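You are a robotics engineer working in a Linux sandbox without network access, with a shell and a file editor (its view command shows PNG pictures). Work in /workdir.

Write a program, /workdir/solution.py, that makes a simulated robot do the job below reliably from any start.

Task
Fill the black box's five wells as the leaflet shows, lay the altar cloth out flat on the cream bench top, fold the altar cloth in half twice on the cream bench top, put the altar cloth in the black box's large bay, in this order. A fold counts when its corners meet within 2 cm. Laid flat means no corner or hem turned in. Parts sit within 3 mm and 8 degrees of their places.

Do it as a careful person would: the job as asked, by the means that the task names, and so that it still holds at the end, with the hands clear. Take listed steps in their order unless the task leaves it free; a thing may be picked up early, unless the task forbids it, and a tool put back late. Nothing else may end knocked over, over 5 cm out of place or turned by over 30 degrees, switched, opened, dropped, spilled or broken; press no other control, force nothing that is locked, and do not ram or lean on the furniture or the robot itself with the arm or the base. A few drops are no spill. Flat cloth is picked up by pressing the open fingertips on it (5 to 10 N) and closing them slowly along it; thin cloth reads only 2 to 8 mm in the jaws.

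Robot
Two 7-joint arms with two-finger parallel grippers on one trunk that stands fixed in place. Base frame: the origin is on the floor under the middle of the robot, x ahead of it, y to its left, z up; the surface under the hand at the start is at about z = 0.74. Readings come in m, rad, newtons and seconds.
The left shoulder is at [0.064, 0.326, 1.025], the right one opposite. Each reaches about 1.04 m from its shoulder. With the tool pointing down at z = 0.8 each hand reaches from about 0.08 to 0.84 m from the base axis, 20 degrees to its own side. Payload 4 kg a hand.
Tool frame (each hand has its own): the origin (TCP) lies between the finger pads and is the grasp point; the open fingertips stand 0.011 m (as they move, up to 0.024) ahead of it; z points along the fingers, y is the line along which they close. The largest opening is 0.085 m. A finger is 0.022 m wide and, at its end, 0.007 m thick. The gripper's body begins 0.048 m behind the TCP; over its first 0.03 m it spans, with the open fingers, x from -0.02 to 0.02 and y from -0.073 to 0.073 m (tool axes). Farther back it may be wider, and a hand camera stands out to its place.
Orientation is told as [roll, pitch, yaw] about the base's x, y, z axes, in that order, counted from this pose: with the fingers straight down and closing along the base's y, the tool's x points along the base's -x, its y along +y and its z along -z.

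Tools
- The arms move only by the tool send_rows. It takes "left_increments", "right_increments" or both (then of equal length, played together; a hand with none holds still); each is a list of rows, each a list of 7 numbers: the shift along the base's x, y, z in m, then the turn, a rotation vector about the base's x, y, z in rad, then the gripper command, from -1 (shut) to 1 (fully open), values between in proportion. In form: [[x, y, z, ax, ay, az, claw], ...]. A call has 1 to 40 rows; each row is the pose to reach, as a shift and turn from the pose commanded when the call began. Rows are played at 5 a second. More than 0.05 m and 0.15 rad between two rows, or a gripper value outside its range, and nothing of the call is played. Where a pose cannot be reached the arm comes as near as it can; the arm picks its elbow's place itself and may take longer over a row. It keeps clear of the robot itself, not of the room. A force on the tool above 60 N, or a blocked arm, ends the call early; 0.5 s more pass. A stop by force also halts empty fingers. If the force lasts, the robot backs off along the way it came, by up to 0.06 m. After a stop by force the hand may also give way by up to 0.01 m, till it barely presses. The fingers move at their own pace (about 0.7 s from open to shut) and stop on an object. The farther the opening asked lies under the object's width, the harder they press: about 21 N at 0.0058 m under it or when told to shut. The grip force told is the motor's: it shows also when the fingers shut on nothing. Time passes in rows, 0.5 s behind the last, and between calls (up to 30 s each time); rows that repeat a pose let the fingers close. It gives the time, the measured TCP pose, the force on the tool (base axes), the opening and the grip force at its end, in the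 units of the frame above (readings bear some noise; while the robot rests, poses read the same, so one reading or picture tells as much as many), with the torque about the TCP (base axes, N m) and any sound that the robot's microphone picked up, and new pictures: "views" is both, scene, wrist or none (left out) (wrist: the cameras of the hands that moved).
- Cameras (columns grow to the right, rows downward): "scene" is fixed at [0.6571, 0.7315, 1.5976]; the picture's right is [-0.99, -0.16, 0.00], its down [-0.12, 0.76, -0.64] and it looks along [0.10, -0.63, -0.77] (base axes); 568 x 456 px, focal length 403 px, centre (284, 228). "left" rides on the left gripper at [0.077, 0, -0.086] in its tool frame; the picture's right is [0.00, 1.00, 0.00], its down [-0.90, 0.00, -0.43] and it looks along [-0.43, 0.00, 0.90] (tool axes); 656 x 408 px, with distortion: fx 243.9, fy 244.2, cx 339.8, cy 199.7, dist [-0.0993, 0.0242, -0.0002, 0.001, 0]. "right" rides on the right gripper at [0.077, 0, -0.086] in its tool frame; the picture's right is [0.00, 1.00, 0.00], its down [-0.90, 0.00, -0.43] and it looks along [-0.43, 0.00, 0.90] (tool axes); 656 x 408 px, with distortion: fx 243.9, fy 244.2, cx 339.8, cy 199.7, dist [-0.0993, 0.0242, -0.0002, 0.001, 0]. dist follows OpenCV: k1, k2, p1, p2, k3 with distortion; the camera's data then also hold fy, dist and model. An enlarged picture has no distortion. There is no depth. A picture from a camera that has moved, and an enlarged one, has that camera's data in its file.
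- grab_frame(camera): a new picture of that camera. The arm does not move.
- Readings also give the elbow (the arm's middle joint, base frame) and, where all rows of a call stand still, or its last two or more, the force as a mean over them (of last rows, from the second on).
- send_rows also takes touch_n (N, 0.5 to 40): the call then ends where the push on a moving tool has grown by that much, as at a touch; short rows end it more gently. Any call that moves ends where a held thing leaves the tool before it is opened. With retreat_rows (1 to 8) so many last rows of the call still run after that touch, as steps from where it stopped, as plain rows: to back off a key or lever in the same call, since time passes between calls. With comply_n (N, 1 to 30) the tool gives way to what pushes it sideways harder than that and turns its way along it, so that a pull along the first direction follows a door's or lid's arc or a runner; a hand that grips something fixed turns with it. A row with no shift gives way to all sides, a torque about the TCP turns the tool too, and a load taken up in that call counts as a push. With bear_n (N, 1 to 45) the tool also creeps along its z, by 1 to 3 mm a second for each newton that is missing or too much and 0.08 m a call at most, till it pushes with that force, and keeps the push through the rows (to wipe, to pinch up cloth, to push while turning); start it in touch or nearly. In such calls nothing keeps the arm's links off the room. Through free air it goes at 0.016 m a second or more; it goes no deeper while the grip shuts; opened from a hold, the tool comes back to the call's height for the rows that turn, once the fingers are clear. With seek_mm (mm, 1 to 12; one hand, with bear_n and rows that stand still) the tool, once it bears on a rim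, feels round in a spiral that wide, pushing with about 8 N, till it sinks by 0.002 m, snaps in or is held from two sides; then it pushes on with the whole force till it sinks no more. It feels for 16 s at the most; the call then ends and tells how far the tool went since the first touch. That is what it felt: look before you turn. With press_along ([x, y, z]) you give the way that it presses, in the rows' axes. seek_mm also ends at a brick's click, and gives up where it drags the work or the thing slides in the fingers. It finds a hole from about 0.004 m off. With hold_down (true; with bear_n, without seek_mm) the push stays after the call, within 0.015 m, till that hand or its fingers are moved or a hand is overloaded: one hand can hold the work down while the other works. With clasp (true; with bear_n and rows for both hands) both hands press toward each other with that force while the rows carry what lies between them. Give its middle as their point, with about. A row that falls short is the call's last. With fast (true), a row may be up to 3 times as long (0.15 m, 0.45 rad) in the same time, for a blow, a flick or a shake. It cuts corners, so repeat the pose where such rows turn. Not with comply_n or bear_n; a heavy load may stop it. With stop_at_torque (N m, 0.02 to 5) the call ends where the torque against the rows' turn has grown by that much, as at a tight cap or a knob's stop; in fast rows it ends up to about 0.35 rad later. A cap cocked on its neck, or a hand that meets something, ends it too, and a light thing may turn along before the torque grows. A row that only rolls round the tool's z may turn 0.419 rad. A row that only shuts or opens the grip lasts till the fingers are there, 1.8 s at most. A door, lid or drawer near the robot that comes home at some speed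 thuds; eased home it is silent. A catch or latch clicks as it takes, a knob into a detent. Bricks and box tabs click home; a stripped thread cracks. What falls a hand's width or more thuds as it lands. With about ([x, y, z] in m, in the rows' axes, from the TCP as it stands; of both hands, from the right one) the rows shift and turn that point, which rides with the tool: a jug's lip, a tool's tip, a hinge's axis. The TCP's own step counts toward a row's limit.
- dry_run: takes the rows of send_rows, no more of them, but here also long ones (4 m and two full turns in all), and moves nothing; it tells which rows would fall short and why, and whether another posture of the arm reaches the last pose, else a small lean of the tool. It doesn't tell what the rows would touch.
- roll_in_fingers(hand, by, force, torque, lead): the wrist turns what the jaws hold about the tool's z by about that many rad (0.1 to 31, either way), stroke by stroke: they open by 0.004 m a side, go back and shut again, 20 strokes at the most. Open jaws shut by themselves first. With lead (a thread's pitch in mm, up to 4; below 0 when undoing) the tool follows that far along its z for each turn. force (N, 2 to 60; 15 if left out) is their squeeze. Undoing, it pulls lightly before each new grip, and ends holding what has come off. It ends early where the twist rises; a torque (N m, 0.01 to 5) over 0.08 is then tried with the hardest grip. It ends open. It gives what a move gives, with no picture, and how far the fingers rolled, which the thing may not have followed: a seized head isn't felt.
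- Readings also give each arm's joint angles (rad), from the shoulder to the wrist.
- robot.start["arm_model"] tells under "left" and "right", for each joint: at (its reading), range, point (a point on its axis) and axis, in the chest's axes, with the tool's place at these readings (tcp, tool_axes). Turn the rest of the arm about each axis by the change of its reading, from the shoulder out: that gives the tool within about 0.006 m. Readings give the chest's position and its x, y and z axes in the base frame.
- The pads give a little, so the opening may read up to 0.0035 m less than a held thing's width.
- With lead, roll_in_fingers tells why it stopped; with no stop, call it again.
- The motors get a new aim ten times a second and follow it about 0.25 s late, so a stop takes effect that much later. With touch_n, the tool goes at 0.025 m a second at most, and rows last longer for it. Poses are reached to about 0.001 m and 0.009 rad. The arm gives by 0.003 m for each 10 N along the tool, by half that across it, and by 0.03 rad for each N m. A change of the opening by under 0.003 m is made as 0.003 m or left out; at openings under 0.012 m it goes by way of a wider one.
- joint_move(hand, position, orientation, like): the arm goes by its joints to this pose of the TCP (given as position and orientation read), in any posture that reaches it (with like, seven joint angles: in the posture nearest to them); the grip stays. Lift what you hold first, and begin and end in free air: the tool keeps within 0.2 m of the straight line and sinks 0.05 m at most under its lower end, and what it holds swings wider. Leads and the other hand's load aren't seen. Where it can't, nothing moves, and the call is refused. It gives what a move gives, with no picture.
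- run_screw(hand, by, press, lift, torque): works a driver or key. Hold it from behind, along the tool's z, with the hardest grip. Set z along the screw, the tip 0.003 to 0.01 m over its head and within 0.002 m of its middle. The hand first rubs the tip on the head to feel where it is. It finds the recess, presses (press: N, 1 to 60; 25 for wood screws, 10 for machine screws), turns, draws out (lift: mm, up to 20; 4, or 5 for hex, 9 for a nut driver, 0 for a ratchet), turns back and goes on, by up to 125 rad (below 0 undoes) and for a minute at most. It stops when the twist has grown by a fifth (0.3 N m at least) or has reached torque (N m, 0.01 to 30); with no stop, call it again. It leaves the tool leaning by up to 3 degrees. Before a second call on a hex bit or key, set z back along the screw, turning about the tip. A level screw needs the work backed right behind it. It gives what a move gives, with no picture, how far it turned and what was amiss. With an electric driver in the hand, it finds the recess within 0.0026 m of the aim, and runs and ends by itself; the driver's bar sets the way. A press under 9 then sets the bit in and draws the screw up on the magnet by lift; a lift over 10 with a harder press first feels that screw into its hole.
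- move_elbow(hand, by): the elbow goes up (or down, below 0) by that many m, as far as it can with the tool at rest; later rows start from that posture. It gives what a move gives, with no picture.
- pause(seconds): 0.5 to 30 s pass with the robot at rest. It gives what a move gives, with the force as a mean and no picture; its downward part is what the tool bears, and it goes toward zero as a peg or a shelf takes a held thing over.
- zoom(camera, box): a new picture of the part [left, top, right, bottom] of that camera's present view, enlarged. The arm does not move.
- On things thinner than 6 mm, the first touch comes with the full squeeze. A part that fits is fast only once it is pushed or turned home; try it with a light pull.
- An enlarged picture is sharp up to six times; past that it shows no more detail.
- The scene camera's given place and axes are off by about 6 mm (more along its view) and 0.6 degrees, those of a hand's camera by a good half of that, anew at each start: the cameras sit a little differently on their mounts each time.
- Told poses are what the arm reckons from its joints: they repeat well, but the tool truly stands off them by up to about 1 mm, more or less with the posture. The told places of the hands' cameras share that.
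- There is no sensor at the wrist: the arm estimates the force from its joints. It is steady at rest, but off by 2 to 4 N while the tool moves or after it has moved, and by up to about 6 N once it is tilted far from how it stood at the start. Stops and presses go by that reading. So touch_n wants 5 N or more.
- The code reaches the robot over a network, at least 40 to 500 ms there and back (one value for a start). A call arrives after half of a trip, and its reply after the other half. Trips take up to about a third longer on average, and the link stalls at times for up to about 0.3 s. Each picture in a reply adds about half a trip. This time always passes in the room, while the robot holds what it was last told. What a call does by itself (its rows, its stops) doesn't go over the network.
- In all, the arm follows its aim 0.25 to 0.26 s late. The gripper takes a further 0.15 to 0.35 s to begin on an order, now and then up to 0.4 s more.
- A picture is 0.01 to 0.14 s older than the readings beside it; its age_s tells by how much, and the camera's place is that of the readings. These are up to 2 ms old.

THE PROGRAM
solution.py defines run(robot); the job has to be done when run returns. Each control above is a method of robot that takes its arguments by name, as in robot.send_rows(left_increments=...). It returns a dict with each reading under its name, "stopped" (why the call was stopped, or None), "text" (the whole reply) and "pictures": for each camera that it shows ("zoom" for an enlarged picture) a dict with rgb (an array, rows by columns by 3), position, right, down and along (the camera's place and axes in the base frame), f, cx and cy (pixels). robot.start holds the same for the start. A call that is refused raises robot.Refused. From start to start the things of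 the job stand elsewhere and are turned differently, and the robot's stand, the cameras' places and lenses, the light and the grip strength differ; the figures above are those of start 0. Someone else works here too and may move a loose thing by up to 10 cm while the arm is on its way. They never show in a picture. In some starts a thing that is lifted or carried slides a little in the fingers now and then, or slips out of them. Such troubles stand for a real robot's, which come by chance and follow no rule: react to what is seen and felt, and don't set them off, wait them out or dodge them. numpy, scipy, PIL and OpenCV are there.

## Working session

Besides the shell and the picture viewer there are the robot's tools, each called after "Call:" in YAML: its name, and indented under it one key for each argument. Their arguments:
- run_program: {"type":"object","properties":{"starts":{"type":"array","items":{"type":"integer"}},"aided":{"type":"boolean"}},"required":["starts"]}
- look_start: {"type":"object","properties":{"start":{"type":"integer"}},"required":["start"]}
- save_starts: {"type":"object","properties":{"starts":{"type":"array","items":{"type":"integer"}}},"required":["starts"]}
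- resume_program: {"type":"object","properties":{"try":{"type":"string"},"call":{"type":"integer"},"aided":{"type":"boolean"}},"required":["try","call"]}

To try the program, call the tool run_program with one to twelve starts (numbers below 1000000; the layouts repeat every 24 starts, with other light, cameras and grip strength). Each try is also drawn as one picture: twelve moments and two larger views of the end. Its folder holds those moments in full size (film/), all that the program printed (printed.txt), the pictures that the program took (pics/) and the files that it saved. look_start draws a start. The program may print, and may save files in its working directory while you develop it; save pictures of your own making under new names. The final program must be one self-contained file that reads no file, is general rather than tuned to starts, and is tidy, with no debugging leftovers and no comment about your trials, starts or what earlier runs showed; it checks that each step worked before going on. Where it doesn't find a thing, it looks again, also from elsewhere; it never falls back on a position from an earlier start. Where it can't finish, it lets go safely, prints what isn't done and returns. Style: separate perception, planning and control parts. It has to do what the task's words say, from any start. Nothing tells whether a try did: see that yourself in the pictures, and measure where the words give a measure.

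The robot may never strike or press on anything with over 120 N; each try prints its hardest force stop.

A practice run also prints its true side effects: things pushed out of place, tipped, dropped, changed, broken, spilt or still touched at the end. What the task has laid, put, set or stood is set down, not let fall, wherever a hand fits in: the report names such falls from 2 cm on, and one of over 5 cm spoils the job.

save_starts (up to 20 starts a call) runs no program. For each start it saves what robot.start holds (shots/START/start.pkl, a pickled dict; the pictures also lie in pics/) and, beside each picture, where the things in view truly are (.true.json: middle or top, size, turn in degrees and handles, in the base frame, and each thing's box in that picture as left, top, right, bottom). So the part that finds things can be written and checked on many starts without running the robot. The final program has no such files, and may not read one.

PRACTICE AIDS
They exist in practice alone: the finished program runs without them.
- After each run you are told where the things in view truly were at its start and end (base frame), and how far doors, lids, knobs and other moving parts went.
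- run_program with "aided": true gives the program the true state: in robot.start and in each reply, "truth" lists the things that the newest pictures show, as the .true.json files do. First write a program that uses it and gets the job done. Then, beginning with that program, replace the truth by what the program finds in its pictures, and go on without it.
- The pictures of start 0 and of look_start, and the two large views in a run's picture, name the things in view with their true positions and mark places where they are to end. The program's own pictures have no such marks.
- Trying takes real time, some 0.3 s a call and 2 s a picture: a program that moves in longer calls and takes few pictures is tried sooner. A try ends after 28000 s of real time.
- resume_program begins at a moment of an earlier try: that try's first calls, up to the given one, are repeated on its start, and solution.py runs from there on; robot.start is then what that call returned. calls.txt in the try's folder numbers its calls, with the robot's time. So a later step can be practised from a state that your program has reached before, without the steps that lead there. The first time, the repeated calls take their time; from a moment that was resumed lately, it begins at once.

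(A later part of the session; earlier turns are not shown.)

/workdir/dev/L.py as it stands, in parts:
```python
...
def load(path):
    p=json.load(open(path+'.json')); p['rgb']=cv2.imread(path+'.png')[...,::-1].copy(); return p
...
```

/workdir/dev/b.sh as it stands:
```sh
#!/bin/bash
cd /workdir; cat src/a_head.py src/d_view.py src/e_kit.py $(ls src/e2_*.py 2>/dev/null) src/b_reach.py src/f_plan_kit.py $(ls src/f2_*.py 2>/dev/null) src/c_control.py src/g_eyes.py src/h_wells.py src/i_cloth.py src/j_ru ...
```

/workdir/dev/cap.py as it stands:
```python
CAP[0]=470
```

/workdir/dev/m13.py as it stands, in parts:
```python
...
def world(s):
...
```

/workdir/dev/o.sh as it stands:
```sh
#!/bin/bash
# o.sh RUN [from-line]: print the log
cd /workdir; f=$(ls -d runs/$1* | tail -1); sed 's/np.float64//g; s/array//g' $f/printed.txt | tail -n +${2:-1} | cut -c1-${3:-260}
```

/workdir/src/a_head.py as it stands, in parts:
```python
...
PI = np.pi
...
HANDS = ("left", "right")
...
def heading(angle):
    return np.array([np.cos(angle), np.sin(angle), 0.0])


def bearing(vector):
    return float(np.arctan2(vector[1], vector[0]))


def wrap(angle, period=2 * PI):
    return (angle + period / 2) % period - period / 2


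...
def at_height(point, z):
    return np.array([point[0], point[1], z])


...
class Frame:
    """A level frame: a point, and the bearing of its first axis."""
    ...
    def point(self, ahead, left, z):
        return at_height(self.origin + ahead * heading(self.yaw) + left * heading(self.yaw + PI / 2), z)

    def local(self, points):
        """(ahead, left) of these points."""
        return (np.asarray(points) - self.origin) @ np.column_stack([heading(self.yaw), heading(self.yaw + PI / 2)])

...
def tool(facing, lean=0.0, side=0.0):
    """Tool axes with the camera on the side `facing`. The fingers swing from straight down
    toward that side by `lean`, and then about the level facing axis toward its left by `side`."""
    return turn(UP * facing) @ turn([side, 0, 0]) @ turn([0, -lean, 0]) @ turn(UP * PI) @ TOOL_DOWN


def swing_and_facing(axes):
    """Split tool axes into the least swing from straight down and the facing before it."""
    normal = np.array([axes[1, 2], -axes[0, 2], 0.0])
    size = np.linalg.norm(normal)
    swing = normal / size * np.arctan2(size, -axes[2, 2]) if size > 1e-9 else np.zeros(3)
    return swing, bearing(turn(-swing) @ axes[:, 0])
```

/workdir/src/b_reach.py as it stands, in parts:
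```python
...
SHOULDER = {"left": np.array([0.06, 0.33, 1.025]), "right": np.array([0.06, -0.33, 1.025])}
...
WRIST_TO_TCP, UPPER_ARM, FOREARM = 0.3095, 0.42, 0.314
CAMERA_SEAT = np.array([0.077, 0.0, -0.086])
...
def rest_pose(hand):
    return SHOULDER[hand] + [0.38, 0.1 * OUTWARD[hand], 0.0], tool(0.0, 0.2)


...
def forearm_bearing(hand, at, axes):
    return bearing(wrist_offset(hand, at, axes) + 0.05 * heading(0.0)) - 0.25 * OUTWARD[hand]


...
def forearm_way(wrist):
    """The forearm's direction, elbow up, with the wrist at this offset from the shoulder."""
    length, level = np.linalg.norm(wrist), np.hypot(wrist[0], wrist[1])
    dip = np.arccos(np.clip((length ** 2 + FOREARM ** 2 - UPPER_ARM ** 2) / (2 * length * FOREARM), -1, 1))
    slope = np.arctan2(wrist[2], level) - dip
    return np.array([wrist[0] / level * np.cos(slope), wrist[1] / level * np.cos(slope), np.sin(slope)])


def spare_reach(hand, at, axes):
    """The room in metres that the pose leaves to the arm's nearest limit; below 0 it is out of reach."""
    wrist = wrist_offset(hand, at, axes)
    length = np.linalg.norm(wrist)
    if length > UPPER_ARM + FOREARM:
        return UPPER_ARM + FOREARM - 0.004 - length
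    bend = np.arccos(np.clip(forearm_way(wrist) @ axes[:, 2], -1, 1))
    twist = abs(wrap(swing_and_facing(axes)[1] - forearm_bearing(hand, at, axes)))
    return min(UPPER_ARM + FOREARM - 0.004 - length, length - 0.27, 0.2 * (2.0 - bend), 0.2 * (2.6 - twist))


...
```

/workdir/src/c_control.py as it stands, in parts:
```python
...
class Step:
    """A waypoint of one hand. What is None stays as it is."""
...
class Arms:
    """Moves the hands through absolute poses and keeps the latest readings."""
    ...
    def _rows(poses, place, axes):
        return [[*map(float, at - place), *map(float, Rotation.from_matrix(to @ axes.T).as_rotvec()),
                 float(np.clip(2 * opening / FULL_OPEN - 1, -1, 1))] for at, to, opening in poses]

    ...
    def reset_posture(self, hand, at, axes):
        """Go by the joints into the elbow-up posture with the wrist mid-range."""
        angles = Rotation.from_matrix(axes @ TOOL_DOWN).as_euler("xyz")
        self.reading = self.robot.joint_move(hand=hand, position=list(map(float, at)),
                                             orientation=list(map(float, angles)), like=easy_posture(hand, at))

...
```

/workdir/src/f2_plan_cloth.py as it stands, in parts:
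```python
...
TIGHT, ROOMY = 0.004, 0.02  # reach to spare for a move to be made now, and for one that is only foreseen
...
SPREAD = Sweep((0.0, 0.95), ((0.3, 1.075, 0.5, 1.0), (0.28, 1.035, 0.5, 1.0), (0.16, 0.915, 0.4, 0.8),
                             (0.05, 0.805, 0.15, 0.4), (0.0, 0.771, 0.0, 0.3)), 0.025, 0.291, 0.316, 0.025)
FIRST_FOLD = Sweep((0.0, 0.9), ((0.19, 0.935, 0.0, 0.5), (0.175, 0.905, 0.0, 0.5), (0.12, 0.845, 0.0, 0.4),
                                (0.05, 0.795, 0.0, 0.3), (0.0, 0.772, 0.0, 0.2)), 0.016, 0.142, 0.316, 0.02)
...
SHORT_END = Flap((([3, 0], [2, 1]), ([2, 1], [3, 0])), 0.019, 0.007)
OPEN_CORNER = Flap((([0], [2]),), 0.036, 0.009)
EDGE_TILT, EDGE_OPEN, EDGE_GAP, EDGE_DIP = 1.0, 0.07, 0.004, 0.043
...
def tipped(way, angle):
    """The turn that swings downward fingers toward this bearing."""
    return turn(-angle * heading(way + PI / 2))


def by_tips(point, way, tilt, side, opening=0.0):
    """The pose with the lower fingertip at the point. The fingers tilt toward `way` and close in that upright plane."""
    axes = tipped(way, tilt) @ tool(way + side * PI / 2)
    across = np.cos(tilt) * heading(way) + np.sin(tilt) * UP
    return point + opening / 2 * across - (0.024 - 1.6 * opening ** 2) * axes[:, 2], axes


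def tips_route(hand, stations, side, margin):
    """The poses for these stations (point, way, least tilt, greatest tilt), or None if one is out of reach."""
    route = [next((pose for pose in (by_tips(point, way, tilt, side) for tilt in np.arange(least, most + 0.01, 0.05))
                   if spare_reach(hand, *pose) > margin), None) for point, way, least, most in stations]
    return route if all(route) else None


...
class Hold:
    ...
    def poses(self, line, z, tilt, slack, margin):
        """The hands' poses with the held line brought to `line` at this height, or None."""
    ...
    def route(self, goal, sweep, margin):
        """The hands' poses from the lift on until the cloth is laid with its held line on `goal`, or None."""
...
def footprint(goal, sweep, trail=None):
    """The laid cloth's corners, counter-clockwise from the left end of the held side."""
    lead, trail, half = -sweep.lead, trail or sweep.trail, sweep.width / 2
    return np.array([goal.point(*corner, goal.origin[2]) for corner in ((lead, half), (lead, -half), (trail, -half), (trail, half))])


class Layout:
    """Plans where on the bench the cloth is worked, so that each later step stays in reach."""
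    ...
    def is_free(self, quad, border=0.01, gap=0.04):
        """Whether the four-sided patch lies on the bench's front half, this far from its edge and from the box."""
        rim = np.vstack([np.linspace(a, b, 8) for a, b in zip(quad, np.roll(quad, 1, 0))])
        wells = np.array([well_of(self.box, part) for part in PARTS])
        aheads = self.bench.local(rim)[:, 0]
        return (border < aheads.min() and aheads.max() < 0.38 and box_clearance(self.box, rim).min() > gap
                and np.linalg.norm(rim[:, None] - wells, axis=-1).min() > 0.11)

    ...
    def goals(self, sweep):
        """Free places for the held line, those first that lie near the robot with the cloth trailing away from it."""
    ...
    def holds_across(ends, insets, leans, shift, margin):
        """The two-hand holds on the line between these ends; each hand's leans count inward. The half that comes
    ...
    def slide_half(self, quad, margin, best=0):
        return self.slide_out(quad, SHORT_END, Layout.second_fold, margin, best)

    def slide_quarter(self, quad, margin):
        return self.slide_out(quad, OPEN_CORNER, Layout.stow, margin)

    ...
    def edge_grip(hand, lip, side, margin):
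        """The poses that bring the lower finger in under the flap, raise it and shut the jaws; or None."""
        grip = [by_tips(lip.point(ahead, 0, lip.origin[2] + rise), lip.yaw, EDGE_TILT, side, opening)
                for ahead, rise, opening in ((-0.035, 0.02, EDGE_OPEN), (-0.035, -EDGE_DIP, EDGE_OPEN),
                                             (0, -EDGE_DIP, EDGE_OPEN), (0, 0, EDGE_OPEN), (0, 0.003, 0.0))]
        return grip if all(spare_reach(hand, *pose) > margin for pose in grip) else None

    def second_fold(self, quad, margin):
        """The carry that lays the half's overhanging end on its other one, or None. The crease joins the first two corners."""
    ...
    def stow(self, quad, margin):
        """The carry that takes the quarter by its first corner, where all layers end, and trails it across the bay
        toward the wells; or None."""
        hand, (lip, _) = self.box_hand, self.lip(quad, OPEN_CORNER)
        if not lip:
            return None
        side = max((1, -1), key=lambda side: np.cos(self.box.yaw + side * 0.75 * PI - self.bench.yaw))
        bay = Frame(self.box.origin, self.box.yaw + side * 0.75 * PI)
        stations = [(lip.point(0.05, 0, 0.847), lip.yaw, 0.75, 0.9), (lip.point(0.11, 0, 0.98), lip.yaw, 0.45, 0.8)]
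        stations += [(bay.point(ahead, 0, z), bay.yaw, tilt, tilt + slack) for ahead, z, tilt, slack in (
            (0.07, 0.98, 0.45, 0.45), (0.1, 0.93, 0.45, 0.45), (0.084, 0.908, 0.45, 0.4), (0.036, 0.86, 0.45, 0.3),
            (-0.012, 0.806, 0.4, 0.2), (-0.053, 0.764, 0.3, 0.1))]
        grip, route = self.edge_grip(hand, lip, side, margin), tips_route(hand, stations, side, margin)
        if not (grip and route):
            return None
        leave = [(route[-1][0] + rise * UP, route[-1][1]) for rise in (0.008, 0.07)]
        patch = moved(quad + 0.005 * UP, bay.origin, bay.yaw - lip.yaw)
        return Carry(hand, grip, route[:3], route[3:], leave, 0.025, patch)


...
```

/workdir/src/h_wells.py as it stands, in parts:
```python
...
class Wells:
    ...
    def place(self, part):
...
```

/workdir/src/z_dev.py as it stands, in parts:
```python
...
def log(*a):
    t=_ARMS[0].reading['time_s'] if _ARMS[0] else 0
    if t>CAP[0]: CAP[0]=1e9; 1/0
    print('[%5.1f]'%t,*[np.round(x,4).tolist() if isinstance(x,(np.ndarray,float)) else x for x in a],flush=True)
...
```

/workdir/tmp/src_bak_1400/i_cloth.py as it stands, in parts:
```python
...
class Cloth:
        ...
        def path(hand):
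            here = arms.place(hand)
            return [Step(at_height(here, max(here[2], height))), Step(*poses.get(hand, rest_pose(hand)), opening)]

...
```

View /workdir/runs/077_start16/pics/000_scene.png

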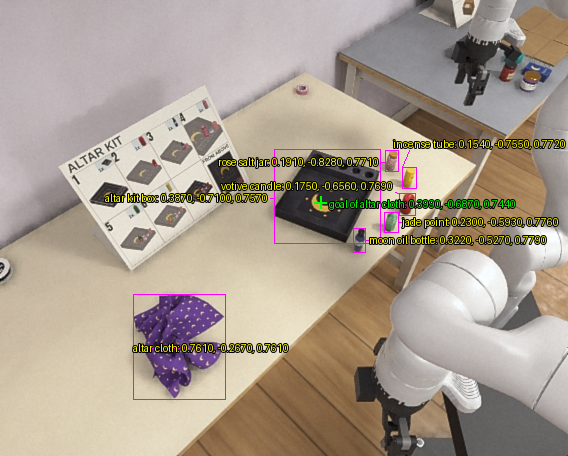

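```bash
cd /workdir; cat > dev/m23.py <<'E'
import sys; sys.path.insert(0,'dev'); from m13 import *
bench,box,c=world(16); L=Layout(bench,box,'right',False)
for left in np.arange(0.12,0.4,0.03):
    sq=footprint(Frame(bench.point(0.025+SPREAD.lead,left,0.74),bench.yaw),SPREAD)
    middles=(sq+np.roll(sq,-1,0))/2; leans=(0.35,0.5,0.15,-0.1,-0.35)
    H=[h for k in (0,1) for h in L.holds_across(middles[k::2],(0.026,0.026),(leans,leans),0.003,ROOMY)]
    lifts=[h for h in H if h.poses(h.line,FIRST_FOLD.lift[1],0.0,0.5,ROOMY)]
    R=[(h,g) for h in lifts for g in L.goals(FIRST_FOLD) if h.route(g,FIRST_FOLD,ROOMY)]
    print('%.2f'%left,L.is_free(sq),len(H),len(lifts),len(R),sorted({(*bench.local(g.origin).round(2).tolist(),round(np.degrees(wrap(g.yaw-bench.yaw)))) for h,g in R})[:8])
    if H: print('    ',{k[0]:(bench.local(p.point).round(2).tolist(),round(np.degrees(wrap(p.facing-bench.yaw))),round(p.lean,2)) for k,p in H[0].pinches.items()})
for left in np.arange(-0.06,0.45,0.03):
    out=[]
    for way in (1,-1):
        half=footprint(Frame(bench.point(-0.023+0.158,left,0.745)-way*0.063*heading(bench.yaw+PI/2),bench.yaw+way*PI/2),FIRST_FOLD)
        c=L.second_fold(half,ROOMY); out.append((L.is_free(half,-0.06),c and c.hand, c and bool(L.slide_quarter(c.patch,ROOMY))))
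    print('%.2f'%left,out)
E
python3 dev/m23.py
```

```text
0.12 False 8 8 108 [(0.18, -0.0, 90), (0.18, 0.03, 90), (0.18, 0.06, 90), (0.18, 0.09, 90), (0.18, 0.12, 90), (0.18, 0.15, -90), (0.18, 0.15, 90), (0.18, 0.18, -90)]
     {'l': ([0.05, 0.12], 0, np.float64(0.35)), 'r': ([0.32, 0.12], -180, np.float64(-0.1))}
0.15 True 8 8 108 [(0.18, -0.0, 90), (0.18, 0.03, 90), (0.18, 0.06, 90), (0.18, 0.09, 90), (0.18, 0.12, 90), (0.18, 0.15, -90), (0.18, 0.15, 90), (0.18, 0.18, -90)]
     {'l': ([0.05, 0.15], 0, np.float64(0.35)), 'r': ([0.31, 0.15], -180, np.float64(-0.1))}
0.18 True 8 8 108 [(0.18, -0.0, 90), (0.18, 0.03, 90), (0.18, 0.06, 90), (0.18, 0.09, 90), (0.18, 0.12, 90), (0.18, 0.15, -90), (0.18, 0.15, 90), (0.18, 0.18, -90)]
     {'l': ([0.05, 0.18], 0, np.float64(0.35)), 'r': ([0.32, 0.18], -180, np.float64(-0.1))}
0.21 True 8 8 108 [(0.18, -0.0, 90), (0.18, 0.03, 90), (0.18, 0.06, 90), (0.18, 0.09, 90), (0.18, 0.12, 90), (0.18, 0.15, -90), (0.18, 0.15, 90), (0.18, 0.18, -90)]
     {'l': ([0.05, 0.21], 0, np.float64(0.35)), 'r': ([0.31, 0.21], -180, np.float64(-0.1))}
0.24 True 4 4 76 [(0.18, -0.0, 90), (0.18, 0.03, 90), (0.18, 0.06, 90), (0.18, 0.09, 90), (0.18, 0.12, 90), (0.18, 0.15, -90), (0.18, 0.15, 90), (0.18, 0.18, -90)]
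     {'l': ([0.05, 0.24], 0, np.float64(0.35)), 'r': ([0.31, 0.24], 0, np.float64(0.35))}
0.27 True 4 4 76 [(0.18, -0.0, 90), (0.18, 0.03, 90), (0.18, 0.06, 90), (0.18, 0.09, 90), (0.18, 0.12, 90), (0.18, 0.15, -90), (0.18, 0.15, 90), (0.18, 0.18, -90)]
     {'l': ([0.05, 0.27], 0, np.float64(0.35)), 'r': ([0.32, 0.27], 0, np.float64(0.35))}
0.30 True 4 4 76 [(0.18, -0.0, 90), (0.18, 0.03, 90), (0.18, 0.06, 90), (0.18, 0.09, 90), (0.18, 0.12, 90), (0.18, 0.15, -90), (0.18, 0.15, 90), (0.18, 0.18, -90)]
     {'l': ([0.05, 0.3], 0, np.float64(0.35)), 'r': ([0.32, 0.3], 0, np.float64(0.35))}
0.33 True 0 0 0 []
0.36 True 0 0 0 []
0.39 True 0 0 0 []
-0.06 [(np.False_, None, None), (np.False_, None, None)]
-0.03 [(np.False_, None, None), (np.False_, None, None)]
0.00 [(np.False_, None, None), (np.False_, None, None)]
0.03 [(np.False_, None, None), (np.False_, None, None)]
0.06 [(np.True_, None, None), (np.True_, None, None)]
0.09 [(np.True_, None, None), (np.True_, None, None)]
0.12 [(np.True_, 'right', False), (np.True_, 'right', False)]
0.15 [(np.True_, 'right', False), (np.True_, 'right', False)]
0.18 [(np.True_, 'right', False), (np.True_, 'right', False)]
0.21 [(np.True_, 'right', False), (np.True_, 'right', False)]
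0.24 [(np.True_, 'right', False), (np.True_, 'right', False)]
0.27 [(np.True_, 'right', False), (np.True_, 'right', False)]
0.30 [(np.True_, 'right', False), (np.True_, 'right', False)]
0.33 [(np.True_, 'right', False), (np.True_, 'right', False)]
0.36 [(np.True_, 'right', False), (np.True_, 'right', False)]
0.39 [(np.True_, None, None), (np.True_, None, None)]
0.42 [(np.True_, None, None), (np.True_, None, None)]
```

```bash
cd /workdir; cat > dev/m24.py <<'E'
import sys; sys.path.insert(0,'dev'); from m13 import *
bench,box,c=world(16); L=Layout(bench,box,'right',False)
for left in np.arange(0.03,0.4,0.06):
  for way in (1,-1):
    half=footprint(Frame(bench.point(0.178,left,0.745),bench.yaw+way*PI/2),FIRST_FOLD)
    print('%.2f'%left,way,[ (p[0],bench.local(p[2].mean(0)).round(2).tolist(),bool(bench.local(p[2][SHORT_END.ends[b][0]].mean(0))[0]<0)) if p else None for m in (ROOMY,TIGHT) for b in (0,1) for p in [L.slide_half(half,m,b)]])
for left in np.arange(-0.6,0.5,0.04):
    q=np.array([bench.point(0.1117-0.04+0.1117*np.cos(a),left+0.1117*np.sin(a),0.748) for a in PI+np.arange(4)*PI/2])
    lip,_=L.lip(q,OPEN_CORNER); out=[]
    for side in (1,-1):
        grip=[by_tips(lip.point(a,0,lip.origin[2]+r),lip.yaw,EDGE_TILT,side,o) for a,r,o in ((-0.035, 0.02, EDGE_OPEN), (-0.035, -EDGE_DIP, EDGE_OPEN),(0, 0.003, 0.0))]
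        out.append([round(min(spare_reach(h,*p) for p in grip),3) for h in HANDS])
    print('%.2f'%left,L.is_free(q,-0.06),out,bool(L.stow(q,TIGHT)))
print(np.degrees(box.yaw-bench.yaw),bench.local(box.origin))
E
python3 dev/m24.py | sed 's/np.float64//g'
```

```text
0.03 1 [('right', [0.14, 0.12], True), ('right', [0.14, 0.12], True), ('right', [0.14, 0.12], True), ('right', [0.14, 0.12], True)]
0.03 -1 [('right', [0.13, 0.12], True), ('right', [0.14, 0.12], True), ('right', [0.13, 0.12], True), ('right', [0.14, 0.12], True)]
0.09 1 [('right', [0.14, 0.15], True), ('right', [0.14, 0.15], True), ('right', [0.14, 0.15], True), ('right', [0.14, 0.15], True)]
0.09 -1 [('right', [0.14, 0.12], True), ('right', [0.14, 0.12], True), ('right', [0.14, 0.12], True), ('right', [0.14, 0.12], True)]
0.15 1 [('right', [0.14, 0.21], True), ('right', [0.14, 0.21], True), ('right', [0.14, 0.21], True), ('right', [0.14, 0.21], True)]
0.15 -1 [('right', [0.14, 0.12], True), ('right', [0.14, 0.12], True), ('right', [0.14, 0.12], True), ('right', [0.14, 0.12], True)]
0.21 1 [('right', [0.14, 0.27], True), ('right', [0.14, 0.27], True), ('right', [0.14, 0.27], True), ('right', [0.14, 0.27], True)]
0.21 -1 [('right', [0.14, 0.15], True), ('right', [0.14, 0.15], True), ('right', [0.14, 0.15], True), ('right', [0.14, 0.15], True)]
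0.27 1 [('right', [0.14, 0.33], True), ('right', [0.14, 0.33], True), ('right', [0.14, 0.33], True), ('right', [0.14, 0.33], True)]
0.27 -1 [('right', [0.14, 0.21], True), ('right', [0.14, 0.21], True), ('right', [0.14, 0.21], True), ('right', [0.14, 0.21], True)]
0.33 1 [('right', [0.14, 0.36], True), ('right', [0.14, 0.36], True), ('right', [0.14, 0.39], True), ('right', [0.14, 0.39], True)]
0.33 -1 [('right', [0.14, 0.27], True), ('right', [0.14, 0.27], True), ('right', [0.14, 0.27], True), ('right', [0.14, 0.27], True)]
0.39 1 [('right', [0.14, 0.36], True), ('right', [0.14, 0.36], False), ('right', [0.14, 0.39], True), ('right', [0.14, 0.21], True)]
0.39 -1 [('right', [0.14, 0.33], True), ('right', [0.14, 0.33], True), ('right', [0.14, 0.33], True), ('right', [0.14, 0.33], True)]
-0.60 True [[(-0.258), -0.055], [(-0.258), (0.144)]] False
-0.56 True [[(-0.223), -0.055], [(-0.223), (0.105)]] False
-0.52 True [[(-0.188), -0.055], [(-0.188), (0.065)]] False
-0.48 False [[(-0.153), -0.054], [(-0.153), (0.026)]] False
-0.44 False [[(-0.119), -0.053], [(-0.119), (-0.013)]] False
-0.40 False [[(-0.086), -0.052], [(-0.086), (-0.051)]] False
-0.36 False [[(-0.053), (-0.089)], [(-0.053), (-0.089)]] False
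-0.32 False [[(-0.021), (-0.126)], [(-0.021), (-0.126)]] False
-0.28 False [[-0.011, (-0.16)], [(0.01), (-0.16)]] False
-0.24 False [[-0.003, (-0.189)], [(0.041), (-0.189)]] False
-0.20 False [[0.006, (-0.205)], [(0.07), (-0.205)]] False
-0.16 False [[0.015, (-0.198)], [(0.098), (-0.198)]] False
-0.12 False [[0.025, (-0.174)], [(0.125), (-0.174)]] False
-0.08 False [[0.037, (-0.142)], [(0.15), (-0.142)]] False
-0.04 False [[0.049, (-0.106)], [(0.174), (-0.106)]] False
0.00 False [[0.062, (-0.068)], [(0.196), -0.072]] False
0.04 True [[0.076, (-0.03)], [(0.215), -0.07]] False
0.08 True [[0.09, (0.009)], [(0.212), -0.068]] False
0.12 True [[0.106, (0.048)], [(0.197), -0.067]] False
0.16 True [[0.122, (0.087)], [(0.186), -0.066]] False
0.20 True [[0.139, (0.126)], [(0.177), -0.065]] False
0.24 True [[0.156, (0.166)], [(0.172), -0.065]] False
0.28 True [[(0.171), (0.185)], [(0.171), -0.064]] False
0.32 True [[(0.173), (0.179)], [(0.173), -0.064]] False
0.36 True [[(0.179), (0.165)], [(0.179), -0.063]] False
0.40 True [[(0.188), (0.126)], [(0.188), -0.063]] False
0.44 True [[(0.2), (0.087)], [0.176, -0.063]] False
0.48 True [[(0.216), (0.048)], [0.162, -0.063]] False
-71.00000000000001 [ 0.22708443 -0.20381201]
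```

```bash
cd /workdir; cat > dev/m25.py <<'E'
import sys,pickle; sys.path.insert(0,'dev'); from m13 import *
st=pickle.load(open('shots/16/start.pkl','rb')); print([j['range'] for j in st['arm_model']['right']['joints']] if 'joints' in st['arm_model']['right'] else st['arm_model']['right'])
for s in (16,0,11,3):
  bench,box,c=world(s); L=Layout(bench,box,'right',False)
  bay=Frame(box.origin,box.yaw+0.75*PI)
  print(s)
  for ahead,z,tilt,slack in ((0.07, 0.98, 0.45, 0.45), (0.1, 0.93, 0.45, 0.45), (0.036, 0.86, 0.45, 0.3), (-0.053, 0.764, 0.3, 0.1)):
    out=[]
    for t in (0.1,tilt,tilt+slack):
        at,ax=by_tips(bay.point(ahead,0,z),bay.yaw,t,1); out.append((round(spare_reach('right',at,ax),3),round(wrap(swing_and_facing(ax)[1]-forearm_bearing('right',at,ax)),2)))
    print('  ',out)
E
python3 dev/m25.py | sed 's/np.float64//g'; cat dev/m12.py | head -60; grep -n "def reaches" -A8 src/*.py
```

```text
{'at': [-1.40604, 0.40666, 0.24086, 1.39871, -0.09687, 1.34809, -1.49278], 'range': [[-3.05433, 3.05433], [-2.19911, 2.19911], [-3.05433, 3.05433], [0.03491, 2.53073], [-3.05433, 3.05433], [-2.04204, 2.04204], [-3.05433, 3.05433]], 'point': [[0.06, -0.33, -0.1284], [0.0547, -0.3309, 0.0], [0.0621, -0.414, 0.1932], [0.082, -0.4965, 0.3858], [0.0724, -0.6995, 0.3391], [0.0645, -0.8025, 0.3157], [0.0646, -0.8024, 0.1483]], 'axis': [[0.0, 0.0, 1.0], [0.9865, 0.164, 0.0], [-0.0649, 0.3902, -0.9184], [0.9939, -0.0569, -0.0944], [0.0767, 0.9722, 0.2212], [0.9969, -0.0786, -0.0001], [0.0, -0.0003, 1.0]], 'slides': [False, False, False, False, False, False, False], 'tcp': [0.0646, -0.8024, 0.0062], 'tool_axes': [[-1.0, 0.0007, 0.0], [0.0007, 1.0, 0.0003], [0.0, 0.0003, -1.0]]}
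16
   [(0.053, 2.34), (0.014, 2.53), (-0.033, 2.76)]
   [(0.062, 2.29), (0.025, 2.47), (-0.02, 2.7)]
   [(0.042, 2.39), (0.001, 2.59), (-0.033, 2.76)]
   [(0.01, 2.55), (-0.016, 2.68), (-0.029, 2.75)]
0
   [((-0.048), 2.2), ((0.025), 2.33), (0.025, 2.48)]
   [((-0.049), 2.17), ((0.026), 2.29), (0.033, 2.44)]
   [((0.009), 2.24), (0.047, 2.37), (0.025, 2.48)]
   [(0.052, 2.34), (0.036, 2.42), (0.027, 2.47)]
11
   [((-0.049), 2.14), ((0.029), 2.26), (0.039, 2.41)]
   [((-0.052), 2.12), ((0.028), 2.23), (0.047, 2.37)]
   [((0.009), 2.18), (0.06, 2.3), (0.039, 2.41)]
   [(0.065, 2.27), (0.049, 2.35), (0.041, 2.4)]
3
   [((-0.061), 2.05), ((0.024), 2.16), (0.062, 2.29)]
   [((-0.066), 2.03), ((0.021), 2.13), (0.069, 2.25)]
   [((-0.002), 2.08), ((0.079), 2.19), (0.062, 2.29)]
   [((0.075), 2.17), (0.072, 2.24), (0.064, 2.28)]
import sys; sys.path.insert(0,'dev'); from L import *
g=src('a_head','d_view','e_kit','e2_cloth'); globals().update(g)
ims=[]
for pat in sys.argv[2:]:
  for f in sorted(glob.glob(pat+'.png')):
    p=load(f[:-4]); ref=p if 'zoom' not in f else load(sorted(glob.glob(os.path.dirname(f)+'/*_right.png'))[-1][:-4])
    v=View(p,white=bench_colour(ref['rgb'])); o=find_cloth(v); im=cv2.resize(p['rgb'][...,::-1],(656,408)).copy(); k=np.array([656,408])/v.size
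    if o:
        for q,s in zip(v.project(o.points)*k,o.sure): cv2.circle(im,tuple(q.round().astype(int)),1,(0,255,0) if s else (0,0,255),-1)
        for c in o.corners():
            a,b=(v.project(np.array([c.point,c.point+0.035*heading(c.inward)]))*k).round().astype(int); cv2.line(im,tuple(a),tuple(b),(0,255,255),2); cv2.putText(im,'%.2f'%c.merit,tuple(a+[5,-5]),0,0.5,(255,0,0),2)
        q=o.quad(); print(f,'area %.2f'%(o.area/CLOTH_SIDE**2),'sides',sides_of(q).round(3),'dep %.4f'%o.departure(q),'sure %.2f'%o.sure.mean(),lies_flat(o),q[:,:2].round(3).tolist())
    cv2.putText(im,f.split('/')[1]+' '+os.path.basename(f)[:-4],(3,14),0,0.5,(0,0,255),1); ims.append(im)
n=int(sys.argv[1])
while len(ims)%n: ims.append(ims[0]*0)
cv2.imwrite('tmp/a.png',np.vstack([np.hstack(ims[i:i+n]) for i in range(0,len(ims),n)]))
src/f_plan_kit.py:48:def reaches(hand, at, axes, margin=0.005):
src/f_plan_kit.py-49-    """Whether the hand gets to the pose from above."""
src/f_plan_kit.py-50-    return min(spare_reach(hand, at, axes), spare_reach(hand, at_height(at, OVER_PARTS), axes)) > margin
src/f_plan_kit.py-51-
src/f_plan_kit.py-52-
src/f_plan_kit.py-53-def grip_point(foot, facing, lean):
src/f_plan_kit.py-54-    """Where the TCP is when the pads' ends hold a part that stands on `foot`."""
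src/f_plan_kit.py-55-    return foot + GRIP_HEIGHT * UP - 0.016 * np.sin(lean) * heading(facing)
src/f_plan_kit.py-56-
```

```bash
cd /workdir; python3 - <<'E'
p='src/b_reach.py'; s=open(p).read()
s=s.replace('''def spare_reach(hand, at, axes):
    """The room in metres that the pose leaves to the arm's nearest limit; below 0 it is out of reach."""''','''def spare_reach(hand, at, axes, most_twist=2.6):
    """The room in metres that the pose leaves to the arm's nearest limit; below 0 it is out of reach."""''')
s=s.replace("0.2 * (2.6 - twist))","0.2 * (most_twist - twist))"); open(p,'w').write(s)
p='src/f2_plan_cloth.py'; s=open(p).read()
s=s.replace("def tips_route(hand, stations, side, margin):","def tips_route(hand, stations, side, margin, **limits):")
s=s.replace("if spare_reach(hand, *pose) > margin), None) for point, way, least, most in stations]","if spare_reach(hand, *pose, **limits) > margin), None) for point, way, least, most in stations]")
s=s.replace("self.edge_grip(hand, lip, side, margin), tips_route(hand, stations, side, margin)\n        if not (grip","self.edge_grip(hand, lip, side, margin), tips_route(hand, stations, side, margin, most_twist=2.95)\n        if not (grip")
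open(p,'w').write(s)
E
python3 dev/m16.py 1 16 | sed 's/np.float64//g' & python3 dev/m16.py 0 16 | sed 's/np.float64//g'; wait
```

```text
== start 16 front 0.54 box [ 0.23 -0.2 ]
  ok [] [] 0.1 s
== start 16 front 0.54 box [ 0.23 -0.2 ]
  ok [(0.135)] [(0.315)] 1.2 s
     fold1 {'l': ([0.05, 0.32], 0, (0.35)), 'r': ([0.32, 0.32], 0, (0.35))} turn 0 goal [0.18, 0.3] way 90
     slide ('right', [0.135, 0.36], [([0.18, 0.36], 0.0), ([0.16, 0.36], 0.0), ([0.13, 0.36], 0.0)])
     fold2 ('right', [0.7, 0.3, 0.25, 0.35], 'spare 0.165')
     slide ('right', [0.072, 0.36], [([0.21, 0.36], 0.15), ([0.11, 0.36], 0.0), ([0.07, 0.36], 0.0)])
     stow ('right', [0.75, 0.45, 0.45, 0.45, 0.45, 0.45, 0.4, 0.3], 'spare 0.165') 0.1 s
```

```bash
cd /workdir; echo 'CAP[0]=420' > dev/cap.py; dev/b.sh cap
```

```text
(no output)
```

Call:
run_program:
  starts: [16]
  aided: true

```text
start 16: the program crashed; ended at 423 s after 175 calls; force stops 0; side effects: none; picture: runs/078_start16/film.png
truly, at the start (base frame, m): altar kit box middle [0.387, -0.71, 0.757], turned -116.0 degrees; votive candle middle [0.175, -0.656, 0.769], turned -153.0 degrees; moon oil bottle middle [0.322, -0.527, 0.779], turned -107.0 degrees; rose salt jar middle [0.191, -0.828, 0.771], turned -146.0 degrees; jade point middle [0.23, -0.593, 0.776], turned -116.0 degrees; incense tube middle [0.154, -0.755, 0.772], turned -102.0 degrees; altar cloth middle [0.761, -0.267, 0.761], its own corners [[0.743, -0.145, 0.742], [0.652, -0.262, 0.741], [0.655, -0.333, 0.741], [0.869, -0.331, 0.741]], 33% lying open; cream bench top top [0.672, -0.601, 0.74], turned 135.0 degrees; black box's large bay top [0.399, -0.687, 0.744], turned 154.0 degrees
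truly, at the end (base frame, m): altar kit box middle [0.389, -0.709, 0.757], turned -116.0 degrees; votive candle middle [0.415, -0.839, 0.781], turned -163.0 degrees; moon oil bottle middle [0.378, -0.821, 0.791], turned 113.0 degrees; rose salt jar middle [0.341, -0.802, 0.783], turned -146.0 degrees; jade point middle [0.304, -0.784, 0.788], turned -146.0 degrees; incense tube middle [0.269, -0.767, 0.784], turned -102.0 degrees; altar cloth middle [0.675, -0.334, 0.742], its own corners [[0.671, -0.109, 0.741], [0.469, -0.344, 0.741], [0.679, -0.557, 0.741], [0.88, -0.337, 0.741]], 92% lying open; cream bench top top [0.672, -0.601, 0.74], turned 135.0 degrees; black box's large bay top [0.4, -0.686, 0.744], turned 154.0 degrees; leaflet middle [0.826, -0.676, 0.873], turned -133.0 degrees
 out of reach, approached as far as the arm can: row 13 (row 13: the arm would meet the other arm; short by 0.007 m and 0.017 rad)']
[400.2] survey open 0.92 top 0.754 (671 -109 1) (469 -344 1) (679 -557 1) (880 -337 1) 310 448 309 299 411 298
[400.2] flat? False 0.90 dep 0.007 (878 -339 m1.0) (672 -111 m0.7) (471 -345 m0.6) (679 -556 m0.8)
[400.2] wipe {'right': ([0.851, -0.336], [0.884, -0.342]), 'left': ([0.499, -0.342], [0.477, -0.342])}
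[405.0] stop None ['left hand out of reach, approached as far as the arm can: row 13 (row 13: the arm would meet the other arm; short by 0.05 m and 0.052 rad)']
[414.1] stop None ['left hand out of reach, approached as far as the arm can: row 13 (row 13: the arm would meet the other arm; short by 0.007 m and 0.017 rad)']
[418.2] survey open 0.92 top 0.754 (671 -109 1) (469 -344 1) (679 -557 1) (880 -337 1) 310 448 309 299 411 298
[418.2] flat? False 0.90 dep 0.008 (879 -337 m1.0) (672 -111 m0.9) (471 -344 m0.6) (679 -556 m0.8)
[418.2] wipe {'right': ([0.851, -0.336], [0.884, -0.342]), 'left': ([0.499, -0.341], [0.477, -0.342])}
Traceback (most recent call last):
  File "solution.py", line 2239, in run
    cloth.fold_and_stow()
    ~~~~~~~~~~~~~~~~~~~^^
  File "solution.py", line 2190, in fold_and_stow
    quad = self.lay_flat()
  File "solution.py", line 2070, in lay_flat
    self.wipe(wipes)
    ~~~~~~~~~^^^^^^^
  File "solution.py", line 2051, in wipe
    if (self.bring({hand: (at_height(at, OVER_CLOTH), axes) for hand, (at, axes) in starts.items()}, OVER_CLOTH, WIPE_OPEN)
        ~~~~~~~~~~^^^^^^^^^^^^^^^^^^^^^^^^^^^^^^^^^^^^^^^^^^^^^^^^^^^^^^^^^^^^^^^^^^^^^^^^^^^^^^^^^^^^^^^^^^^^^^^^^^^^^^^^^
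  File "solution.py", line 1870, in bring
    if arms.move(paths(poses)):
       ~~~~~~~~~^^^^^^^^^^^^^^
  File "solution.py", line 1468, in move
    "changed by as much" in (self.reading["stopped"] or "") or log("stop", self.reading["stopped"], [l for l in self.reading["text"].split("\n") if "reach" in l])  # DEV
                                                               ~~~^^^^^^^^^^^^^^^^^^^^^^^^^^^^^^^^^^^^^^^^^^^^^^^^^^^^^^^^^^^^^^^^^^^^^^^^^^^^^^^^^^^^^^^^^^^^^^^^
  File "solution.py", line 2253, in log
    if t>CAP[0]: CAP[0]=1e9; 1/0
                             ~^~
ZeroDivisionError: division by zero
```

```bash
cd /workdir; cat > dev/p.sh <<'E'
#!/bin/bash
# p.sh RUN [width]: compact log
cd /workdir; dev/o.sh $1 1 ${2:-190} | grep -v "inspect\|take \|grip\|noted\|\] survey\|SEATED\|\]  open\|eased"
E
chmod +x dev/p.sh; dev/p.sh 078
```

```text
[ 26.4] calib 3 [0.0012, 0.0003, 0.0062, 0.0046, -0.0007, 0.0026] 0.0002
[ 48.9] insert 0 -0.0003 [1.0, -0.9, -1.0] TRUE [0.414, -0.84, 0.781] tilt 0 yaw -163.0 z [0.752, 0.81]
[ 79.7] insert 0 -0.0001 [-0.7, -0.6, -0.3] TRUE [0.377, -0.822, 0.791] tilt 0 yaw 113.0 z [0.752, 0.83]
[100.8] insert 0 0.0001 [0.3, -0.3, -1.2] TRUE [0.341, -0.802, 0.783] tilt 1 yaw -146.0 z [0.752, 0.814]
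[123.8] insert 0 0.0001 [1.2, -0.6, 0.2] TRUE [0.303, -0.785, 0.788] tilt 0 yaw -146.0 z [0.752, 0.824]
[145.1] insert 0 -0.0004 [-0.1, 0.2, 0.7] TRUE [0.269, -0.767, 0.784] tilt 0 yaw -102.0 z [0.752, 0.817]
[150.5] check ['incense tube', 'moon oil bottle', 'votive candle', 'rose salt jar', 'jade point']
[153.3] edge Frame(origin=([ 0.38036485, -0.37552736,  0.        ]), yaw=(-0.7789985401563794)) Frame(origin=([ 0.38118956, -0.38189808,  0.        ]), yaw=(-0.7863266441429042))
[156.4] flat? False 0.31 dep 0.115 (868 -332 m0.8) (745 -146 m0.5) (653 -262 m0.9) (657 -333 m1.0) (816 -388 m0.7)
[156.4] wipe {'right': ([0.685, -0.333], [0.541, -0.454])}
[166.6] wiped open 0.65 top 0.773 (766 -138 1) (602 -208 1) (525 -464 1) (805 -445 1) 178 405 309 267 312 281
[170.2] flat? False 0.64 dep 0.106 (813 -447 m0.9) (764 -143 m1.0) (602 -209 m0.9) (521 -466 m0.9)
[170.2] wipe {'right': ([0.625, -0.225], [0.488, -0.331]), 'left': ([0.753, -0.169], [0.691, -0.128])}
[181.8] wiped open 0.81 top 0.768 (684 -105 1) (467 -338 3) (564 -513 1) (844 -374 1) 318 425 313 200 379 313
[186.9] flat? False 0.80 dep 0.070 (843 -372 m0.9) (679 -106 m0.7) (465 -329 m0.8) (567 -514 m0.8)
[186.9] wipe {'right': ([0.816, -0.364], [0.873, -0.353]), 'left': ([0.493, -0.326], [0.466, -0.352])}
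[195.1] stop None ['left hand out of reach, approached as far as the arm can: row 13 (row 13: the arm would meet the other arm; short by 0.046 m and 0.052 rad)']
[204.2] stop None ['left hand out of reach, approached as far as the arm can: row 14 (row 14: the arm would meet the other arm; short by 0.041 m and 0.052 rad)']
[208.4] flat? False 0.80 dep 0.146 (843 -373 m0.9) (681 -106 m0.8) (465 -330 m0.7) (567 -514 m0.7)
[208.4] wipe {'right': ([0.816, -0.365], [0.873, -0.353]), 'left': ([0.493, -0.327], [0.466, -0.352])}
[213.9] stop None ['left hand out of reach, approached as far as the arm can: row 13 (row 13: the arm would meet the other arm; short by 0.049 m and 0.052 rad)']
[223.2] stop None ['left hand out of reach, approached as far as the arm can: row 14 (row 14: the arm would meet the other arm; short by 0.039 m and 0.052 rad)']
[227.4] flat? False 0.80 dep 0.131 (843 -372 m0.9) (680 -106 m0.7) (465 -329 m0.7) (567 -513 m0.7)
[227.4] wipe {'right': ([0.816, -0.364], [0.873, -0.353]), 'left': ([0.493, -0.326], [0.466, -0.352])}
[233.1] stop None ['left hand out of reach, approached as far as the arm can: row 13 (row 13: the arm would meet the other arm; short by 0.046 m and 0.052 rad)']
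[242.0] stop None ['left hand out of reach, approached as far as the arm can: row 14 (row 14: the arm would meet the other arm; short by 0.031 m and 0.035 rad)']
[246.2] flat? False 0.80 dep 0.069 (843 -373 m0.9) (680 -106 m0.6) (465 -330 m0.7) (567 -514 m0.8)
[246.2] wipe {'right': ([0.816, -0.364], [0.873, -0.353]), 'left': ([0.493, -0.327], [0.466, -0.352])}
[251.7] stop None ['left hand out of reach, approached as far as the arm can: row 13 (row 13: the arm would meet the other arm; short by 0.046 m and 0.052 rad)']
[260.5] stop None ['left hand out of reach, approached as far as the arm can: row 14 (row 14: the arm would meet the other arm; short by 0.036 m and 0.035 rad)']
[264.6] flat? False 0.80 dep 0.144 (843 -372 m0.9) (681 -106 m0.7) (465 -330 m0.7) (567 -513 m0.8)
[278.4] corner left [0.0001, 0.0]
[293.2] corner right [-0.0025, 0.0146]
[312.2] corner right [0.0067, 0.0042]
[327.0] stop stopped in row 3 (right hand): the held thing left the tool; the commanded pose is now the measured one []
[334.1] stop None ['left hand out of reach, approached as far as the arm can: row 2 (row 2: joint 4 at its end (1 is at the shoulder); short by 0.007 m and 0.0 rad)']
[335.2] stop None ['left hand out of reach, approached as far as the arm can: row 1 (row 1: joint 4 at its end (1 is at the shoulder); short by 0.007 m and 0.0 rad)']
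[348.4] flat? False 0.75 dep 0.057 (858 -344 m1.0) (714 -137 m0.1) (465 -314 m0.7) (612 -522 m0.7)
[348.4] wipe {'right': ([0.621, -0.495], [0.68, -0.545]), 'left': ([0.703, -0.163], [0.681, -0.138])}
[359.8] wiped open 0.93 top 0.753 (676 -108 1) (470 -345 1) (679 -574 1) (878 -338 1) 314 466 306 310 408 309
[364.9] flat? False 0.90 dep 0.008 (879 -338 m0.9) (672 -111 m0.8) (471 -344 m0.7) (679 -556 m0.8)
[364.9] wipe {'right': ([0.851, -0.336], [0.884, -0.342]), 'left': ([0.498, -0.342], [0.477, -0.342])}
[370.1] stop None ['left hand out of reach, approached as far as the arm can: row 12 (row 12: the arm would meet the other arm; short by 0.006 m and 0.0 rad)']
[378.3] stop None ['left hand out of reach, approached as far as the arm can: row 13 (row 13: the arm would meet the other arm; short by 0.009 m and 0.017 rad)']
[381.8] flat? False 0.90 dep 0.008 (879 -337 m1.0) (671 -111 m0.7) (471 -345 m0.6) (680 -556 m0.7)
[381.8] wipe {'right': ([0.851, -0.336], [0.884, -0.342]), 'left': ([0.499, -0.342], [0.477, -0.342])}
[387.1] stop None ['left hand out of reach, approached as far as the arm can: row 12 (row 12: the arm would meet the other arm; short by 0.007 m and 0.017 rad)']
[395.9] stop None ['left hand out of reach, approached as far as the arm can: row 13 (row 13: the arm would meet the other arm; short by 0.007 m and 0.017 rad)']
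[400.2] flat? False 0.90 dep 0.007 (878 -339 m1.0) (672 -111 m0.7) (471 -345 m0.6) (679 -556 m0.8)
[400.2] wipe {'right': ([0.851, -0.336], [0.884, -0.342]), 'left': ([0.499, -0.342], [0.477, -0.342])}
[405.0] stop None ['left hand out of reach, approached as far as the arm can: row 13 (row 13: the arm would meet the other arm; short by 0.05 m and 0.052 rad)']
[414.1] stop None ['left hand out of reach, approached as far as the arm can: row 13 (row 13: the arm would meet the other arm; short by 0.007 m and 0.017 rad)']
[418.2] flat? False 0.90 dep 0.008 (879 -337 m1.0) (672 -111 m0.9) (471 -344 m0.6) (679 -556 m0.8)
[418.2] wipe {'right': ([0.851, -0.336], [0.884, -0.342]), 'left': ([0.499, -0.341], [0.477, -0.342])}
Traceback (most recent call last):
  File "solution.py", line 2239, in run
    cloth.fold_and_stow()
    ~~~~~~~~~~~~~~~~~~~^^
  File "solution.py", line 2190, in fold_and_stow
    quad = self.lay_flat()
  File "solution.py", line 2070, in lay_flat
    self.wipe(wipes)
    ~~~~~~~~~^^^^^^^
  File "solution.py", line 2051, in wipe
    if (self.bring({hand: (at_height(at, OVER_CLOTH), axes) for hand, (at, axes) in starts.items()}, OVER_CLOTH, WIPE_OPEN)
        ~~~~~~~~~~^^^^^^^^^^^^^^^^^^^^^^^^^^^^^^^^^^^^^^^^^^^^^^^^^^^^^^^^^^^^^^^^^^^^^^^^^^^^^^^^^^^^^^^^^^^^^^^^^^^^^^^^^
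  File "solution.py", line 1870, in bring
    if arms.move(paths(poses)):
       ~~~~~~~~~^^^^^^^^^^^^^^
  File "solution.py", line 1468, in move
    "changed by as much" in (self.reading["stopped"] or "") or log("stop", self.reading["stopped"], [l for l in self.reading["text"].split("\n") if "reach" in l])  # DEV
                                                               ~~~^^^^^^^^^^^^^^^^^^^^^^^^^^^^^^^^^^^^^^^^^^^^^^^^^^^^^^^^^^^^^^^^^^^^^^^^^^^^^^^^^^^^^^^^^^^^^^^^
  File "solution.py", line 2253, in log
    if t>CAP[0]: CAP[0]=1e9; 1/0
                             ~^~
ZeroDivisionError: division by zero
```

```bash
cd /workdir; cat > dev/e57.py <<'E'
def run(robot):
    import pickle,re
    A=Arms(robot); _ARMS[0]=A
    for h in HANDS: A.reset_posture(h,*rest_pose(h))
    rng=np.random.default_rng(0); out=[]
    def gap(poses):
        balls=[]
        for hand in HANDS:
            at,axes=poses[hand]; wrist=at-WRIST_TO_TCP*axes[:,2]; elbow=wrist-FOREARM*forearm_way(wrist-SHOULDER[hand])
            balls.append(np.vstack([np.linspace(wrist, elbow, 6), np.linspace(elbow, SHOULDER[hand], 7)[1:3],at - np.outer((0.05, 0.12, 0.18, 0.24), axes[:, 2]), at + axes @ CAMERA_SEAT]))
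        radii = np.array([0.053] * 8 + [0.04, 0.042, 0.048, 0.048, 0.03])
        return (np.linalg.norm(balls[0][:, None] - balls[1], axis=-1) - radii[:, None] - radii).min()
    while len(out)<170:
        mid=np.array([rng.uniform(0.6,0.72),rng.uniform(-0.4,0.35),0]); d=heading(rng.uniform(-PI,PI))*rng.uniform(0.1,0.21); goals={}
        for h,sg in zip(HANDS,(1,-1)):
            at=at_height(mid+sg*d,0.8); away=bearing(at-SHOULDER[h])
            goals[h]=at,tipped(away,rng.choice([0.25,0.38,0.5,0.65,0.8]))@tool(away+rng.uniform(-0.6,0.6))
        if min(spare_reach(h,*goals[h]) for h in HANDS)<0.01 or not -0.02<gap(goals)<0.13: continue
        poses=A.poses({h:[Step(at_height(goals[h][0],0.85),goals[h][1]),Step(goals[h][0])] for h in HANDS})
        r=robot.dry_run(**{h+'_increments':A._rows(poses[h],A.place(h),A.axes(h)) for h in HANDS})
        g=[gap({'left':l[:2],'right':q[:2]}) for l,q in zip(*poses.values())]
        out.append((poses,r['text'],g))
        if len(out)<6: print(r['text'],np.round(g,3))
    pickle.dump(out,open('dry.pkl','wb')); log('real',_time.time()-_T0)
E
dev/b.sh e57
```

```text
(no output)
```

Call:
run_program:
  starts: [3]
  aided: true

```text
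start 3: the program ran to its end; ended at 49 s after 172 calls; force stops 0; side effects: none; picture: runs/079_start3/film.png
truly, at the start (base frame, m): altar kit box middle [0.769, -0.378, 0.757], turned -93.0 degrees; votive candle middle [0.592, -0.322, 0.769], turned -90.0 degrees; moon oil bottle middle [0.654, -0.118, 0.779], turned -130.0 degrees; rose salt jar middle [0.582, -0.438, 0.771], turned -107.0 degrees; jade point middle [0.616, -0.261, 0.776], turned -88.0 degrees; incense tube middle [0.617, -0.381, 0.772], turned -115.0 degrees; altar cloth middle [0.727, 0.349, 0.761], its own corners [[0.628, 0.423, 0.742], [0.646, 0.276, 0.741], [0.698, 0.228, 0.741], [0.849, 0.38, 0.741]], 33% lying open; cream bench top top [0.9, 0.05, 0.74], turned -180.0 degrees; black box's large bay top [0.77, -0.352, 0.744], turned 177.0 degrees
truly, at the end (base frame, m): altar kit box middle [0.769, -0.378, 0.757], turned -93.0 degrees; votive candle middle [0.592, -0.322, 0.769], turned -90.0 degrees; moon oil bottle middle [0.654, -0.118, 0.779], turned -130.0 degrees; rose salt jar middle [0.582, -0.438, 0.771], turned -107.0 degrees; jade point middle [0.616, -0.261, 0.776], turned -88.0 degrees; incense tube middle [0.617, -0.381, 0.772], turned -115.0 degrees; altar cloth middle [0.727, 0.349, 0.761], its own corners [[0.628, 0.423, 0.742], [0.646, 0.276, 0.741], [0.698, 0.228, 0.741], [0.849, 0.38, 0.741]], 33% lying open; cream bench top top [0.9, 0.05, 0.74], turned -180.0 degrees; black box's large bay top [0.77, -0.352, 0.744], turned 177.0 degrees
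every row is in reach [ 0.57   0.569  0.567  0.545  0.491  0.434  0.377  0.323  0.272  0.225
  0.184  0.154  0.138  0.111  0.069  0.028 -0.01  -0.001  0.008]
every row is in reach [0.57  0.568 0.565 0.555 0.5   0.444 0.387 0.331 0.275 0.22  0.167 0.116
 0.072 0.034 0.013 0.013 0.013]
every row is in reach [0.569 0.567 0.562 0.515 0.451 0.385 0.32  0.257 0.195 0.136 0.084 0.084
 0.084]
every row is in reach [0.569 0.567 0.564 0.544 0.484 0.423 0.362 0.303 0.244 0.186 0.13  0.077
 0.031 0.006 0.02  0.059 0.043 0.049 0.054]
every row is in reach [0.571 0.568 0.56  0.521 0.452 0.384 0.318 0.253 0.19  0.127 0.066 0.066
 0.066]
[ 15.8] real 125.2508
```

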